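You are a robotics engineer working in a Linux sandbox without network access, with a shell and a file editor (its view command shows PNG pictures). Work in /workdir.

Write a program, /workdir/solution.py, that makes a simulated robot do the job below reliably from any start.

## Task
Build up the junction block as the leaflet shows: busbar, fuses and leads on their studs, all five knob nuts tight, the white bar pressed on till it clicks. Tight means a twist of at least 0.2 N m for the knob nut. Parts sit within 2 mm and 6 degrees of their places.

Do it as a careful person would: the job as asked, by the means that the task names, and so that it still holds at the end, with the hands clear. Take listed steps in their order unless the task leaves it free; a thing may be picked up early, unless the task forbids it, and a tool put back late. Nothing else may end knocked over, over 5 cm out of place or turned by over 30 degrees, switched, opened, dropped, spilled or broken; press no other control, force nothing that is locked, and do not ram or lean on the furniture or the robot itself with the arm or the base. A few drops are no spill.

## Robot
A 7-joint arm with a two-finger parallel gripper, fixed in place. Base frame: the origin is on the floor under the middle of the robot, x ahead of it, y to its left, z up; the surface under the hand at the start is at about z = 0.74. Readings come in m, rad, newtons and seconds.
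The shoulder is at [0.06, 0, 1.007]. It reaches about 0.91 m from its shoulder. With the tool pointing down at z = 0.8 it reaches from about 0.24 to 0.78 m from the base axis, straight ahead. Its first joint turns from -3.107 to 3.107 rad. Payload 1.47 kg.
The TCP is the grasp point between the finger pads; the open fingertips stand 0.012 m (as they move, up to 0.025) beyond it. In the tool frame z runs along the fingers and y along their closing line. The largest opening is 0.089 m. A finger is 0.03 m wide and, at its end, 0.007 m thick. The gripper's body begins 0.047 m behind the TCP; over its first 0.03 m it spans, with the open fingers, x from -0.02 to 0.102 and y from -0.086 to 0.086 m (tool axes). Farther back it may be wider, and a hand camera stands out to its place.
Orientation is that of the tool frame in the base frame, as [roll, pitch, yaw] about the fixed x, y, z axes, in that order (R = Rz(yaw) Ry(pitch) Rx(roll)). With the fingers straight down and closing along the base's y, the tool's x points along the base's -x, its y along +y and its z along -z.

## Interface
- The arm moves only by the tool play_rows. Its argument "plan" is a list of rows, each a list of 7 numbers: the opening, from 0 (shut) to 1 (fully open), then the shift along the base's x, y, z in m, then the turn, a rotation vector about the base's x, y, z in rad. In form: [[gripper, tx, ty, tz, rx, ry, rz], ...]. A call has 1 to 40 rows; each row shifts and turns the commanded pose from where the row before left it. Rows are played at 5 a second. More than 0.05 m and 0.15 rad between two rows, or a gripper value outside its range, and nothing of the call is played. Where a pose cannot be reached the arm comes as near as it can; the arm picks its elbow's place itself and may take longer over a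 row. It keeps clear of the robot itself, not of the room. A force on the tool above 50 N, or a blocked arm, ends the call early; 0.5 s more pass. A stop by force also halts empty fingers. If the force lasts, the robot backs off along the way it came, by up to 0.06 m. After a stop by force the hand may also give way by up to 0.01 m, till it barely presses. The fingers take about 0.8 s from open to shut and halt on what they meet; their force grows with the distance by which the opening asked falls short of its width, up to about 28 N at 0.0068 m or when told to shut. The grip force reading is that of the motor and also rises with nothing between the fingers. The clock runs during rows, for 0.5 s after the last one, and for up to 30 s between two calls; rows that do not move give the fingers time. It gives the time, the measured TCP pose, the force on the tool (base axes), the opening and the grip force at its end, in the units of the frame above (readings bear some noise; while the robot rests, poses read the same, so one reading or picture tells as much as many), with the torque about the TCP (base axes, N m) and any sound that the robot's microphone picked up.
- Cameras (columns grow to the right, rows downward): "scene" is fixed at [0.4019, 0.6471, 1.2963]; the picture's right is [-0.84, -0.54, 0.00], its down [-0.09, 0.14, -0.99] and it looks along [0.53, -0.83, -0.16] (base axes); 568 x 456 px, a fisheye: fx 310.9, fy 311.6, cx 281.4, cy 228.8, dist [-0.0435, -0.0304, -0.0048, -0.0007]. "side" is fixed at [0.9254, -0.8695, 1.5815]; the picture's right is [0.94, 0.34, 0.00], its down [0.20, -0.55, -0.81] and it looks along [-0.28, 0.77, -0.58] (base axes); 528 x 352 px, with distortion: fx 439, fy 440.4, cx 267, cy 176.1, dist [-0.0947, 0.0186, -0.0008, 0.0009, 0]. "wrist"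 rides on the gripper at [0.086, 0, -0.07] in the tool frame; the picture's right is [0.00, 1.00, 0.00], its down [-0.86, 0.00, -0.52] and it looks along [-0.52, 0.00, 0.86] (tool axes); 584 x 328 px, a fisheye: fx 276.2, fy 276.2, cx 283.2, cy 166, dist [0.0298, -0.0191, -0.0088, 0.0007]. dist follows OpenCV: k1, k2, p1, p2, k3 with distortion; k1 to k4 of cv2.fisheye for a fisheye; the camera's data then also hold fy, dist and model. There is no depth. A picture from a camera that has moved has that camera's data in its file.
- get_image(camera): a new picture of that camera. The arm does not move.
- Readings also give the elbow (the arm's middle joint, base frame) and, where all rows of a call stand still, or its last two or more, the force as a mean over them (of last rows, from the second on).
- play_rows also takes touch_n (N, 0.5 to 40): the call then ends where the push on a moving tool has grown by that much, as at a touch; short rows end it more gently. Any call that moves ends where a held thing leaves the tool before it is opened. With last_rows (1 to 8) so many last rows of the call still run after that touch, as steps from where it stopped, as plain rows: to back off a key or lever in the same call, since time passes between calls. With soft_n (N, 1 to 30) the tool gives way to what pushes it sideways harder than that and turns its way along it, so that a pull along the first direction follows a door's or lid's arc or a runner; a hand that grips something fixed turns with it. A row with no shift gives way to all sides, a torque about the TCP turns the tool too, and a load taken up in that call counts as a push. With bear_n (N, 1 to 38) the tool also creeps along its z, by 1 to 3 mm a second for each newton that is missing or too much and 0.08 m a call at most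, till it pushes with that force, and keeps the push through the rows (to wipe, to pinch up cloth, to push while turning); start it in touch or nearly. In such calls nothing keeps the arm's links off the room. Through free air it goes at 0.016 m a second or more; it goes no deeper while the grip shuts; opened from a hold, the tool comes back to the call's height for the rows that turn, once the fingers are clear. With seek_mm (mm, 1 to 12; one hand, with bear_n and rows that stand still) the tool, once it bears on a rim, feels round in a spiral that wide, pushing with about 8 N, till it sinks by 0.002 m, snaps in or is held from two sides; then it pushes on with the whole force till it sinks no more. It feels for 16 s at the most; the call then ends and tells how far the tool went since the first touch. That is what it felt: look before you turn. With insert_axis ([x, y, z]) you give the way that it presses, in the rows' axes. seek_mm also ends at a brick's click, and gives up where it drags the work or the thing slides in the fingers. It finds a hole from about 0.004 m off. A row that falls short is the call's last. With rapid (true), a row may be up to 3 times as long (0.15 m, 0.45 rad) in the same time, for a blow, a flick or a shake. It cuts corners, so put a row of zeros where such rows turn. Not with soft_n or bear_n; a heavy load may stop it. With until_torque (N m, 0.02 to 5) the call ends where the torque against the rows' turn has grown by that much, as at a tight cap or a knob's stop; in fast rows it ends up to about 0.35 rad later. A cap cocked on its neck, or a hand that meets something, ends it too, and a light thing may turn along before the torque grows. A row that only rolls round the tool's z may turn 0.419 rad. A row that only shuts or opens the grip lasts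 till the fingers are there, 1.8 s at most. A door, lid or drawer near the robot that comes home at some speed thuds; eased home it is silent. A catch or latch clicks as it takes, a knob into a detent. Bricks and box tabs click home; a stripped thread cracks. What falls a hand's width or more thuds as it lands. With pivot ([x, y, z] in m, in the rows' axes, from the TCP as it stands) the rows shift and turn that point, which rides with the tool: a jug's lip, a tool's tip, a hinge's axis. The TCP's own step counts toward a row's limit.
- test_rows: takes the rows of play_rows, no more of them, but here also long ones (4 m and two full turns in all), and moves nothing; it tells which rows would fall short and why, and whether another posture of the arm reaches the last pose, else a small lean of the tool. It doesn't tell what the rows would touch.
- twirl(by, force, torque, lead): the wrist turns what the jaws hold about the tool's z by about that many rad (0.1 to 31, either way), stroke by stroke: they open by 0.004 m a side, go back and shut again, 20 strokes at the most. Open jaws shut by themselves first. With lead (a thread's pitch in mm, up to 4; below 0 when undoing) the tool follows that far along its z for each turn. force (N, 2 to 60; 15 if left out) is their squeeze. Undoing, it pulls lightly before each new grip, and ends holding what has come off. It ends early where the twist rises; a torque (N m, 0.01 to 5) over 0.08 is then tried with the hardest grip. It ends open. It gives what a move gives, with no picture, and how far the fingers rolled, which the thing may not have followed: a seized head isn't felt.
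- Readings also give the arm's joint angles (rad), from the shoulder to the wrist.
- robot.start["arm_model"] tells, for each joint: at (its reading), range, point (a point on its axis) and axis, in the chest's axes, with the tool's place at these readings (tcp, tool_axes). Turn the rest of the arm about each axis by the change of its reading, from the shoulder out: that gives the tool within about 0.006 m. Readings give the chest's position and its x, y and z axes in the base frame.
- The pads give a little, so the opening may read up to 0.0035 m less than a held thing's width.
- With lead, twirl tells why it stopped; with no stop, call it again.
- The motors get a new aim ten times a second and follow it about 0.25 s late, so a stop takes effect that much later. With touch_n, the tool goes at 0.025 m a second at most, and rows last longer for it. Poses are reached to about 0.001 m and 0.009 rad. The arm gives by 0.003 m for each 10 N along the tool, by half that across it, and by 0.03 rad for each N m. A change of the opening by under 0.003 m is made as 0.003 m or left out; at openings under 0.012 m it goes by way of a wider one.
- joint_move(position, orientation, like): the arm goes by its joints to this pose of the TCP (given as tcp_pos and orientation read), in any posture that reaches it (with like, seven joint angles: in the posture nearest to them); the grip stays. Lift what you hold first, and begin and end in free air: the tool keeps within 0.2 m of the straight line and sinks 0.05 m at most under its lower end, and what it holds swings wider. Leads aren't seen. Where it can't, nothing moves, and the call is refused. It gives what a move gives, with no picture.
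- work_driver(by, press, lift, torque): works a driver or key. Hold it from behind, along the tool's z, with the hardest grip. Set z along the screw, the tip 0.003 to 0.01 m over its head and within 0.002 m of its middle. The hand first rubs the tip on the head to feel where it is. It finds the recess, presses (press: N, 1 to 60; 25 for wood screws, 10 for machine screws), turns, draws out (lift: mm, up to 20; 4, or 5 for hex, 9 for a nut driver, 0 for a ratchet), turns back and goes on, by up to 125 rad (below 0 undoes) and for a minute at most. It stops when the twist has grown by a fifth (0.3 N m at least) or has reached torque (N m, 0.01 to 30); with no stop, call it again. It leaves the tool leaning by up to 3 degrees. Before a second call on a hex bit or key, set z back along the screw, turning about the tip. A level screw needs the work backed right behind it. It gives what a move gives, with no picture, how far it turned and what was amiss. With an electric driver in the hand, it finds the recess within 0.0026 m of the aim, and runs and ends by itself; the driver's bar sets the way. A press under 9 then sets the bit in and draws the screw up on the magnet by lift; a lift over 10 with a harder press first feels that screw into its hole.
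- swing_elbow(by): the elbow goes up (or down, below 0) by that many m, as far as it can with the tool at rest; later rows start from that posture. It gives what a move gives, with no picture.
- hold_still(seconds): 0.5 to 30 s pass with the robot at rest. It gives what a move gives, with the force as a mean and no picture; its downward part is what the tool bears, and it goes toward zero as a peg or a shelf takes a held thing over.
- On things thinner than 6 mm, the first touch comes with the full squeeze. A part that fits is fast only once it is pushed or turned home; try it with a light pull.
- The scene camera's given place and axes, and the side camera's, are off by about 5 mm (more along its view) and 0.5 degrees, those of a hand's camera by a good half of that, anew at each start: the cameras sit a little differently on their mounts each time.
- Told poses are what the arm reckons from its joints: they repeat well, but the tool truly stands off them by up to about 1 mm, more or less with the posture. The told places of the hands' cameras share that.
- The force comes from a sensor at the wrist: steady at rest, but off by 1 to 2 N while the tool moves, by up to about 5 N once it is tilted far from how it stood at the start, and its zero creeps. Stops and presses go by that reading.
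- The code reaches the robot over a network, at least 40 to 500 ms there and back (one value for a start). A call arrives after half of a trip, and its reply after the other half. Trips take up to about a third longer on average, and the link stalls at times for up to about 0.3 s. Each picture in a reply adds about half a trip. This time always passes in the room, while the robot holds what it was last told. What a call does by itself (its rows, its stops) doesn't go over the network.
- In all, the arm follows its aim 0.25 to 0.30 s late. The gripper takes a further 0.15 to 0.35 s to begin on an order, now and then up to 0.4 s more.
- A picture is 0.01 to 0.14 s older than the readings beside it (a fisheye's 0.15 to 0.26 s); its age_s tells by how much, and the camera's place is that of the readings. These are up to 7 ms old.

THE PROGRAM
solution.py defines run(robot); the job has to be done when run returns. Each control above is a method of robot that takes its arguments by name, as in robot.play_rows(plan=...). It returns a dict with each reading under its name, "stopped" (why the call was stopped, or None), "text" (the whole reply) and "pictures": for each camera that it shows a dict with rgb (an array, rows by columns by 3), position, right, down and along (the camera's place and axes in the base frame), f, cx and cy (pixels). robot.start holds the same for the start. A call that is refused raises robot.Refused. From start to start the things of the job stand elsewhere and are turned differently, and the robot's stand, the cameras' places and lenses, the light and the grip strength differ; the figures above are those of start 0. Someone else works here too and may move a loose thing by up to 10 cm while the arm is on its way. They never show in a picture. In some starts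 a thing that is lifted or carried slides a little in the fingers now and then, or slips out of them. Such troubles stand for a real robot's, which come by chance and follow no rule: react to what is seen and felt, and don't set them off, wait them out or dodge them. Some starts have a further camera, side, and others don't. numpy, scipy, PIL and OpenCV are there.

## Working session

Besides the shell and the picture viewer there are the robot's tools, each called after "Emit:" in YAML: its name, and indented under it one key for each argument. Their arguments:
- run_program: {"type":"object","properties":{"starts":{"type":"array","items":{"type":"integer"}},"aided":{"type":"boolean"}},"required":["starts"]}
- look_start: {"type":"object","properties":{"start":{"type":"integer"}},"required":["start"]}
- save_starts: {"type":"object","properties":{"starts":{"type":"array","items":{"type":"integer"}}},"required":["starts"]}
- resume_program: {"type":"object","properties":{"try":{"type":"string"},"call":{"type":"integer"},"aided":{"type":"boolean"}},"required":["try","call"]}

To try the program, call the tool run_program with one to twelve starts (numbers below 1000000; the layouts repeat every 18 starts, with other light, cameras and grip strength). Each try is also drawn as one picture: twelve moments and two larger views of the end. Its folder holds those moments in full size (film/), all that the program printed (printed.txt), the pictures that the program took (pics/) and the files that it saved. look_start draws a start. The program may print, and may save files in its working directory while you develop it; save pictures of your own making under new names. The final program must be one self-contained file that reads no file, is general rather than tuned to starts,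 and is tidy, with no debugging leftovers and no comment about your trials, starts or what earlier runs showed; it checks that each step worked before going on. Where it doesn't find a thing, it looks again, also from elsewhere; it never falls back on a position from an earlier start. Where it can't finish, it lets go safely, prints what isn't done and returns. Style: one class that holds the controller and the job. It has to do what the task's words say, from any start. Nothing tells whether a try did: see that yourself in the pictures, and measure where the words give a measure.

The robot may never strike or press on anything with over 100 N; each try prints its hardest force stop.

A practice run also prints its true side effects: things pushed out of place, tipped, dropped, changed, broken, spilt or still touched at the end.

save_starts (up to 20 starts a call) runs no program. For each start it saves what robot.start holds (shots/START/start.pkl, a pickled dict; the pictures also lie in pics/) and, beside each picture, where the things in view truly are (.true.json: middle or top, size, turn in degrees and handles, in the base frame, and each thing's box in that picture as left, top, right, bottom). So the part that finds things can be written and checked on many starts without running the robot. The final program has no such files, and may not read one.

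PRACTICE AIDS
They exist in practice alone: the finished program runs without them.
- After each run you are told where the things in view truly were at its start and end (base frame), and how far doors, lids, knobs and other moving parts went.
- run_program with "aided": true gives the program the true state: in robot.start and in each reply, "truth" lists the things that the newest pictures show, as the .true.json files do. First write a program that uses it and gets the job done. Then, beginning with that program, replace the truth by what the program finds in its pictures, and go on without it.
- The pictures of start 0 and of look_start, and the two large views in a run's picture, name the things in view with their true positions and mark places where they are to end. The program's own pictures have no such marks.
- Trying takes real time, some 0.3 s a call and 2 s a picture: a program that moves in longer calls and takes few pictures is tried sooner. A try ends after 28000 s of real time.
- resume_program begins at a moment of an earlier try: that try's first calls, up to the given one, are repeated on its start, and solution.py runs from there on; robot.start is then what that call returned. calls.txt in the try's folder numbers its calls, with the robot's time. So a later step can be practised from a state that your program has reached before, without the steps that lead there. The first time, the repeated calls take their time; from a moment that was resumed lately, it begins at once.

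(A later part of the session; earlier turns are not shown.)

Emit:
run_program:
  starts: [220,221,222,223,224,225]

```text
start 220: the program ran to its end; ended at 1940 s after 913 calls; force stops 0; side effects: none; picture: runs/068_start220/film.png
truly, at the start (base frame, m): copper busbar middle [0.367, -0.551, 0.759], turned -135.0 degrees; yellow strip fuse middle [0.236, -0.355, 0.747], turned 112.0 degrees; blue strip fuse middle [0.319, -0.28, 0.747], turned 53.0 degrees; red battery lead middle [0.608, -0.158, 0.746], turned -129.0 degrees; yellow battery lead middle [0.718, -0.119, 0.746], turned 66.0 degrees; blue battery lead middle [0.765, 0.022, 0.746], turned -111.0 degrees; knob nut middle [0.65, -0.467, 0.754], turned -134.0 degrees; knob nut middle [0.547, -0.503, 0.754], turned -158.0 degrees; knob nut middle [0.274, -0.67, 0.754], turned -169.0 degrees; knob nut middle [0.318, -0.372, 0.754], turned -141.0 degrees; knob nut middle [0.481, -0.519, 0.754], turned -79.0 degrees; white clamp bar middle [0.815, -0.258, 0.747], turned -130.0 degrees; green strip fuse middle [0.262, -0.445, 0.747], turned -135.0 degrees; nut board middle [0.348, -0.532, 0.749], turned -135.0 degrees
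truly, at the end (base frame, m): copper busbar middle [0.598, -0.386, 0.781], turned 45.0 degrees; yellow strip fuse middle [0.619, -0.328, 0.787], turned 45.0 degrees; blue strip fuse middle [0.541, -0.407, 0.787], turned 45.0 degrees; red battery lead middle [0.535, -0.323, 0.789], turned -135.0 degrees; yellow battery lead middle [0.555, -0.266, 0.791], turned -135.0 degrees; blue battery lead middle [0.478, -0.344, 0.791], turned -135.0 degrees; knob nut middle [0.601, -0.311, 0.801], turned -134.0 degrees; knob nut middle [0.637, -0.347, 0.798], turned -116.0 degrees; knob nut middle [0.523, -0.389, 0.801], turned 108.0 degrees; knob nut middle [0.559, -0.424, 0.798], turned -33.0 degrees; knob nut middle [0.598, -0.386, 0.8], turned 13.0 degrees; white clamp bar middle [0.502, -0.29, 0.806], turned -135.0 degrees; green strip fuse middle [0.262, -0.445, 0.747], turned -135.0 degrees; nut board middle [0.348, -0.532, 0.749], turned -135.0 degrees; leaflet middle [0.73, -0.561, 0.873], turned -141.0 degrees
blue lead: a move ended early (stopped in row 4: the held thing left the tool; the commanded pose is now the measured one)
nut: a move ended early (stopped in row 21: the held thing left the tool; the commanded pose is now the measured one)
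nut: a move ended early (stopped in row 14: the held thing left the tool; the commanded pose is now the measured one)
The junction block is built up.

start 221: the program ran to its end; ended at 1466 s after 682 calls; force stops 0; side effects: none; picture: runs/068_start221/film.png
truly, at the start (base frame, m): copper busbar middle [0.723, -0.162, 0.759], turned -71.0 degrees; yellow strip fuse middle [0.591, -0.25, 0.747], turned 176.0 degrees; blue strip fuse middle [0.487, -0.041, 0.747], turned -145.0 degrees; red battery lead middle [0.664, 0.405, 0.746], turned -97.0 degrees; yellow battery lead middle [0.525, 0.272, 0.746], turned 127.0 degrees; blue battery lead middle [0.559, 0.594, 0.746], turned 71.0 degrees; knob nut middle [0.712, 0.002, 0.754], turned 75.0 degrees; knob nut middle [0.587, -0.182, 0.753], turned 110.0 degrees; knob nut middle [0.717, -0.03, 0.754], turned 173.0 degrees; knob nut middle [0.489, 0.175, 0.754], turned -5.0 degrees; knob nut middle [0.595, -0.321, 0.754], turned 12.0 degrees; white clamp bar middle [0.728, 0.545, 0.747], turned 52.0 degrees; green strip fuse middle [0.55, -0.13, 0.747], turned -90.0 degrees
truly, at the end (base frame, m): copper busbar middle [0.745, 0.15, 0.781], turned 91.0 degrees; yellow strip fuse middle [0.72, 0.205, 0.787], turned -90.0 degrees; blue strip fuse middle [0.72, 0.095, 0.787], turned -90.0 degrees; red battery lead middle [0.657, 0.15, 0.789], turned -90.0 degrees; yellow battery lead middle [0.632, 0.205, 0.791], turned -90.0 degrees; blue battery lead middle [0.632, 0.094, 0.791], turned -90.0 degrees; knob nut middle [0.695, 0.205, 0.801], turned -11.0 degrees; knob nut middle [0.745, 0.095, 0.798], turned -25.0 degrees; knob nut middle [0.745, 0.205, 0.798], turned -132.0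 degrees; knob nut middle [0.745, 0.15, 0.8], turned 69.0 degrees; knob nut middle [0.695, 0.095, 0.801], turned 99.0 degrees; white clamp bar middle [0.61, 0.15, 0.806], turned -90.0 degrees; green strip fuse middle [0.55, -0.13, 0.747], turned -90.0 degrees; leaflet middle [0.953, 0.155, 0.873], turned -101.0 degrees; nut board middle [0.698, -0.171, 0.749], turned -71.0 degrees
The junction block is built up.

start 222: the program ran to its end; ended at 1078 s after 546 calls; force stops 0; side effects: none; picture: runs/068_start222/film.png
truly, at the start (base frame, m): copper busbar middle [0.546, -0.252, 0.759], turned -96.0 degrees; yellow strip fuse middle [0.354, -0.177, 0.747], turned 79.0 degrees; blue strip fuse middle [0.461, -0.51, 0.747], turned 42.0 degrees; red battery lead middle [0.498, 0.44, 0.746], turned 98.0 degrees; yellow battery lead middle [0.406, 0.155, 0.746], turned 154.0 degrees; blue battery lead middle [0.463, 0.335, 0.746], turned 84.0 degrees; knob nut middle [0.629, -0.16, 0.754], turned -132.0 degrees; knob nut middle [0.653, -0.064, 0.754], turned 130.0 degrees; knob nut middle [0.306, -0.362, 0.754], turned -172.0 degrees; knob nut middle [0.653, -0.26, 0.754], turned 81.0 degrees; knob nut middle [0.368, -0.088, 0.754], turned -73.0 degrees; white clamp bar middle [0.654, 0.169, 0.747], turned 85.0 degrees; leaflet middle [0.804, -0.018, 0.873], turned -85.0 degrees; nut board middle [0.52, -0.249, 0.749], turned -96.0 degrees; green strip fuse middle [0.4, -0.28, 0.747], turned -90.0 degrees
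truly, at the end (base frame, m): copper busbar middle [0.596, -0.001, 0.781], turned -90.0 degrees; yellow strip fuse middle [0.57, 0.055, 0.787], turned 90.0 degrees; blue strip fuse middle [0.57, -0.055, 0.787], turned 90.0 degrees; red battery lead middle [0.507, -0.001, 0.789], turned -90.0 degrees; yellow battery lead middle [0.482, 0.054, 0.791], turned -90.0 degrees; blue battery lead middle [0.482, -0.055, 0.791], turned -90.0 degrees; knob nut middle [0.595, 0.0, 0.8], turned -29.0 degrees; knob nut middle [0.595, 0.055, 0.798], turned -81.0 degrees; knob nut middle [0.545, -0.055, 0.801], turned -84.0 degrees; knob nut middle [0.545, 0.055, 0.801], turned -77.0 degrees; knob nut middle [0.595, -0.055, 0.798], turned -12.0 degrees; white clamp bar middle [0.46, 0.0, 0.806], turned -90.0 degrees; nut board middle [0.52, -0.249, 0.749], turned -96.0 degrees; green strip fuse middle [0.4, -0.28, 0.747], turned -90.0 degrees; leaflet middle [0.804, -0.018, 0.873], turned -85.0 degrees
The junction block is built up.

start 223: the program ran to its end; ended at 1295 s after 645 calls; force stops 0; side effects: none; picture: runs/068_start223/film.png
truly, at the start (base frame, m): copper busbar middle [0.367, -0.48, 0.759], turned -135.0 degrees; yellow strip fuse middle [0.253, -0.621, 0.747], turned -51.0 degrees; blue strip fuse middle [0.528, -0.463, 0.747], turned 6.0 degrees; red battery lead middle [0.852, 0.013, 0.746], turned -155.0 degrees; yellow battery lead middle [0.463, -0.068, 0.746], turned 123.0 degrees; blue battery lead middle [0.796, -0.24, 0.746], turned -60.0 degrees; knob nut middle [0.175, -0.421, 0.754], turned -44.0 degrees; knob nut middle [0.284, -0.304, 0.754], turned 166.0 degrees; knob nut middle [0.235, -0.571, 0.754],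 turned -98.0 degrees; knob nut middle [0.371, -0.248, 0.754], turned -73.0 degrees; knob nut middle [0.431, -0.351, 0.754], turned 15.0 degrees; white clamp bar middle [0.654, -0.094, 0.747], turned 148.0 degrees
truly, at the end (base frame, m): copper busbar middle [0.597, -0.315, 0.781], turned 45.0 degrees; yellow strip fuse middle [0.618, -0.258, 0.787], turned 45.0 degrees; blue strip fuse middle [0.541, -0.336, 0.787], turned 45.0 degrees; red battery lead middle [0.535, -0.253, 0.789], turned -135.0 degrees; yellow battery lead middle [0.556, -0.195, 0.791], turned -135.0 degrees; blue battery lead middle [0.478, -0.273, 0.791], turned -135.0 degrees; knob nut middle [0.601, -0.24, 0.801], turned -10.0 degrees; knob nut middle [0.559, -0.354, 0.798], turned -101.0 degrees; knob nut middle [0.523, -0.318, 0.801], turned -171.0 degrees; knob nut middle [0.598, -0.315, 0.8], turned -11.0 degrees; knob nut middle [0.637, -0.276, 0.798], turned 54.0 degrees; white clamp bar middle [0.502, -0.219, 0.806], turned -135.0 degrees; green strip fuse middle [0.262, -0.375, 0.747], turned -135.0 degrees; nut board middle [0.348, -0.461, 0.749], turned -135.0 degrees; leaflet middle [0.831, -0.432, 0.873], turned -137.0 degrees
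The junction block is built up.

start 224: the program ran to its end; ended at 1512 s after 772 calls; force stops 0; side effects: none; picture: runs/068_start224/film.png
truly, at the start (base frame, m): copper busbar middle [0.405, -0.444, 0.759], turned -141.0 degrees; yellow strip fuse middle [0.261, -0.586, 0.747], turned -35.0 degrees; blue strip fuse middle [0.497, -0.522, 0.747], turned 146.0 degrees; red battery lead middle [0.78, 0.139, 0.746], turned 74.0 degrees; yellow battery lead middle [0.616, 0.027, 0.746], turned -174.0 degrees; blue battery lead middle [0.727, -0.083, 0.746], turned 65.0 degrees; knob nut middle [0.682, -0.185, 0.762], turned -106.0 degrees; knob nut middle [0.229, -0.422, 0.754], turned 165.0 degrees; knob nut middle [0.506, -0.09, 0.754], turned 93.0 degrees; knob nut middle [0.473, -0.346, 0.757], turned 12.0 degrees; knob nut middle [0.695, -0.343, 0.754], turned -119.0 degrees; white clamp bar middle [0.785, -0.219, 0.747], turned -117.0 degrees; green strip fuse middle [0.297, -0.339, 0.747], turned -135.0 degrees; nut board middle [0.388, -0.423, 0.749], turned -141.0 degrees
truly, at the end (base frame, m): copper busbar middle [0.633, -0.28, 0.781], turned -135.0 degrees; yellow strip fuse middle [0.655, -0.223, 0.787], turned 45.0 degrees; blue strip fuse middle [0.576, -0.3, 0.787], turned -135.0 degrees; red battery lead middle [0.571, -0.216, 0.789], turned -135.0 degrees; yellow battery lead middle [0.591, -0.16, 0.791], turned -134.0 degrees; blue battery lead middle [0.514, -0.238, 0.791], turned -135.0 degrees; knob nut middle [0.672, -0.241, 0.798], turned -88.0 degrees; knob nut middle [0.636, -0.205, 0.801], turned -37.0 degrees; knob nut middle [0.633, -0.279, 0.8], turned 162.0 degrees; knob nut middle [0.558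, -0.282, 0.801], turned -24.0 degrees; knob nut middle [0.594, -0.318, 0.798], turned -11.0 degrees; white clamp bar middle [0.537, -0.184, 0.806], turned 45.0 degrees; nut board middle [0.388, -0.423, 0.749], turned -141.0 degrees; green strip fuse middle [0.297, -0.339, 0.747], turned -135.0 degrees; leaflet middle [0.77, -0.464, 0.873], turned -138.0 degrees
nut: it is no longer where it was
nut: the jaws did not close on it
The junction block is built up.

start 225: the program ran to its end; ended at 1119 s after 534 calls; force stops 0; side effects: none; picture: runs/068_start225/film.png
truly, at the start (base frame, m): copper busbar middle [0.359, -0.475, 0.759], turned -125.0 degrees; yellow strip fuse middle [0.42, -0.126, 0.747], turned -32.0 degrees; blue strip fuse middle [0.451, -0.532, 0.747], turned 92.0 degrees; red battery lead middle [0.675, -0.058, 0.746], turned -166.0 degrees; yellow battery lead middle [0.485, -0.139, 0.746], turned -52.0 degrees; blue battery lead middle [0.771, 0.076, 0.746], turned 14.0 degrees; knob nut middle [0.23, -0.416, 0.754], turned 98.0 degrees; knob nut middle [0.511, -0.442, 0.754], turned 136.0 degrees; knob nut middle [0.149, -0.376, 0.754], turned -86.0 degrees; knob nut middle [0.386, -0.27, 0.754], turned 94.0 degrees; knob nut middle [0.562, -0.422, 0.754], turned 150.0 degrees; white clamp bar middle [0.754, -0.153, 0.747], turned -140.0 degrees
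truly, at the end (base frame, m): copper busbar middle [0.598, -0.315, 0.781], turned 45.0 degrees; yellow strip fuse middle [0.619, -0.259, 0.787], turned -135.0 degrees; blue strip fuse middle [0.541, -0.335, 0.787], turned -135.0 degrees; red battery lead middle [0.535, -0.252, 0.789], turned -136.0 degrees; yellow battery lead middle [0.557, -0.195, 0.791], turned -135.0 degrees; blue battery lead middle [0.478, -0.273, 0.791], turned -135.0 degrees; knob nut middle [0.601, -0.24, 0.801], turned -158.0 degrees; knob nut middle [0.598, -0.315, 0.8], turned -150.0 degrees; knob nut middle [0.523, -0.318, 0.801], turned -3.0 degrees; knob nut middle [0.559, -0.354, 0.798], turned 153.0 degrees; knob nut middle [0.637, -0.276, 0.798], turned 149.0 degrees; white clamp bar middle [0.502, -0.219, 0.806], turned -135.0 degrees; green strip fuse middle [0.262, -0.375, 0.747], turned -135.0 degrees; nut board middle [0.338, -0.46, 0.749], turned -125.0 degrees; leaflet middle [0.745, -0.476, 0.873], turned -128.0 degrees
The junction block is built up.
```

```bash
cd /workdir && cmp solution.py runs/068_start225/solution.py && cmp solution.py runs/066_start208/solution.py && echo same && grep -c "left the tool" runs/066_*/printed.txt runs/068_*/printed.txt | grep -v ':0' ; grep -n "^import\|^from\|^class\|^def run" solution.py; grep -nE "open\(|pickle|trace|truth|start ?[0-9]" solution.py; python3 - <<'E'
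import cv2,glob,numpy as np
I=[]
for d in sorted(glob.glob('runs/066_start*')+glob.glob('runs/068_start*')):
    a=cv2.imread(sorted(glob.glob(d+'/pics/*_wrist.png'),key=lambda f:int(f.split('/')[-1].split('_')[0]))[-1])
    a=(255*(a/255.)**.6).astype(np.uint8); a=cv2.resize(a,None,fx=.8,fy=.8,interpolation=cv2.INTER_AREA)
    cv2.putText(a,d[-3:],(5,20),0,.7,(0,255,255),2); I.append(a)
cv2.imwrite('v/ends.png',np.vstack([np.hstack(I[i:i+3]) for i in range(0,18,3)]))
E
```

```text
same
runs/066_start211/printed.txt:1
runs/066_start214/printed.txt:1
runs/066_start216/printed.txt:2
runs/066_start218/printed.txt:2
runs/068_start220/printed.txt:3
6:from collections import Counter
7:from itertools import islice, product
8:from types import SimpleNamespace as Record
10:import cv2
11:import numpy as np
12:from numpy import pi
13:from numpy.linalg import inv, norm
14:from scipy.spatial import cKDTree
833:class JunctionBlockJob:
1812:def run(robot):
```

View /workdir/v/ends.png

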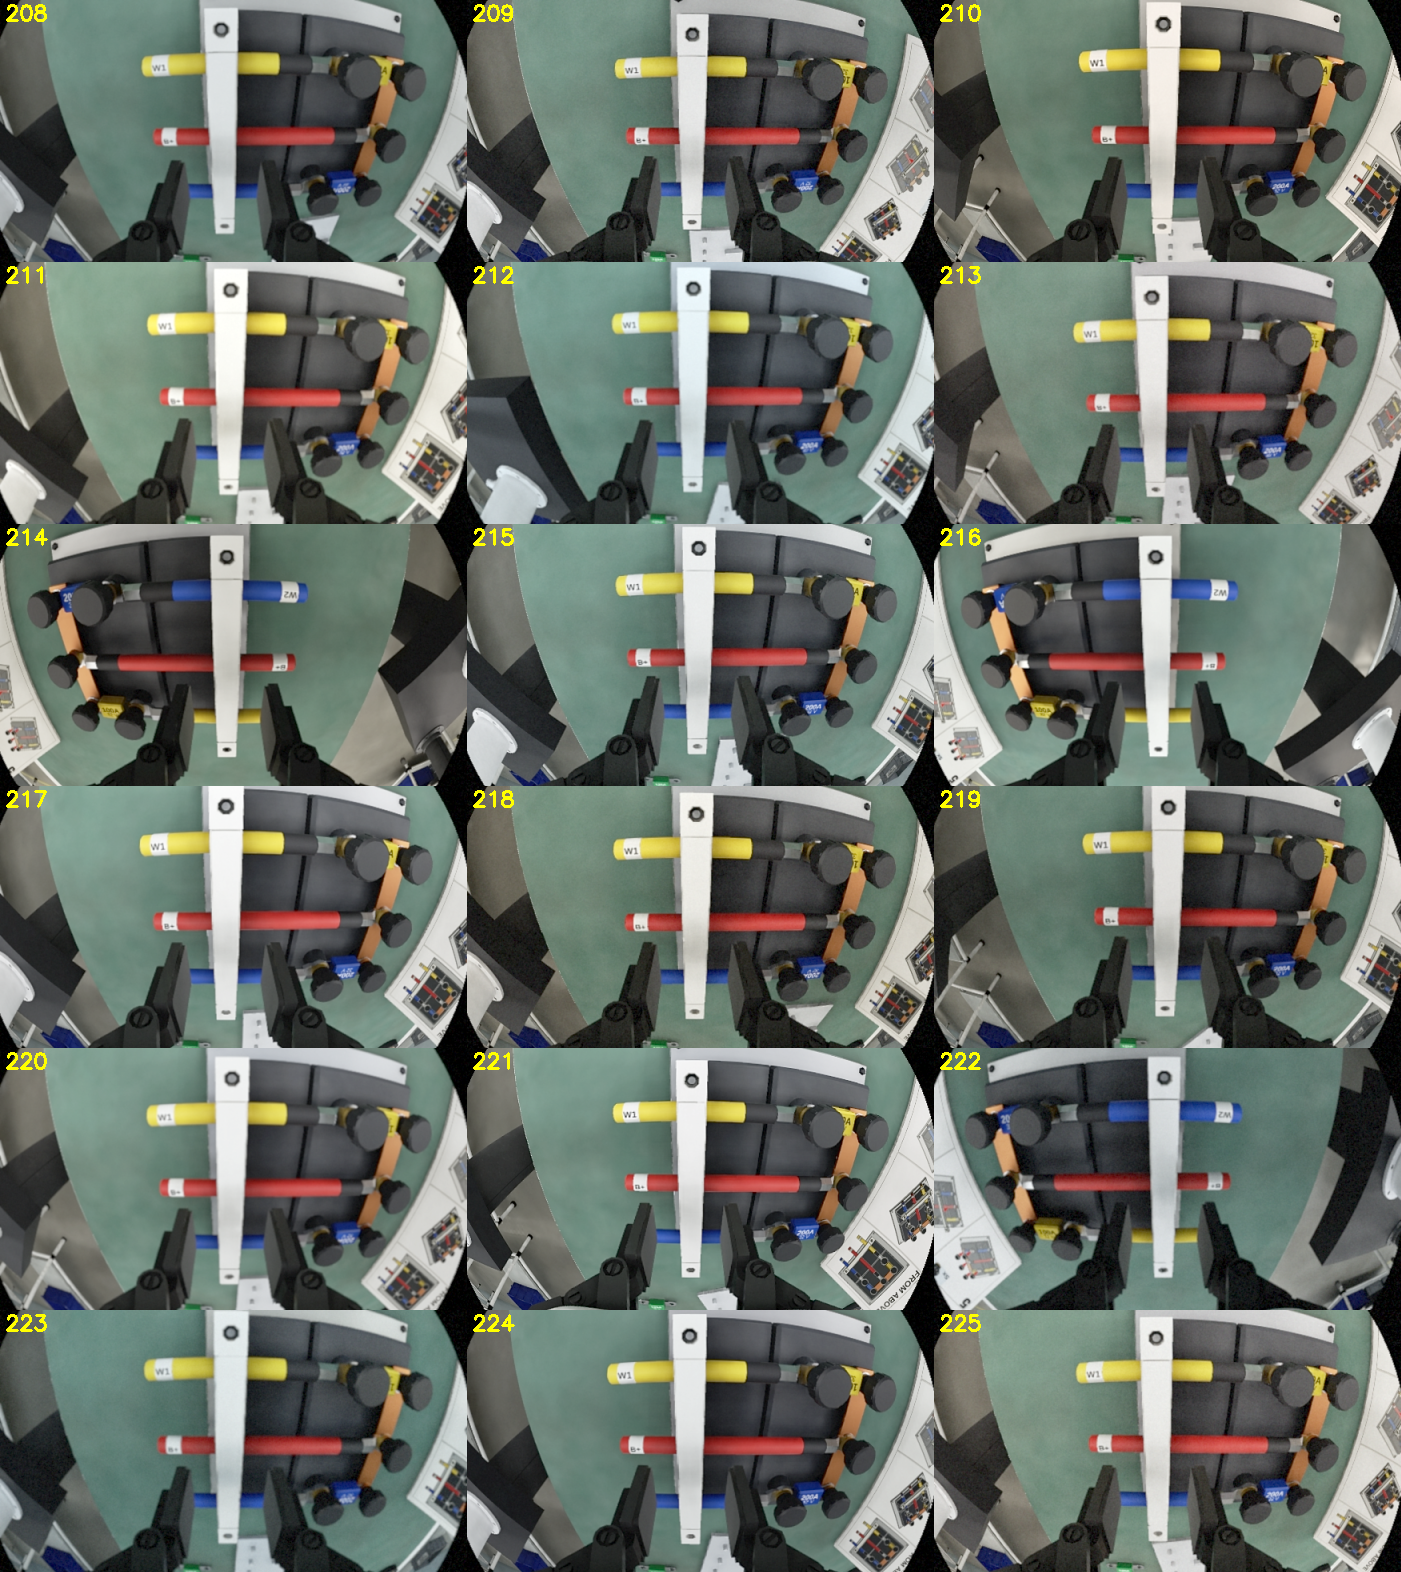

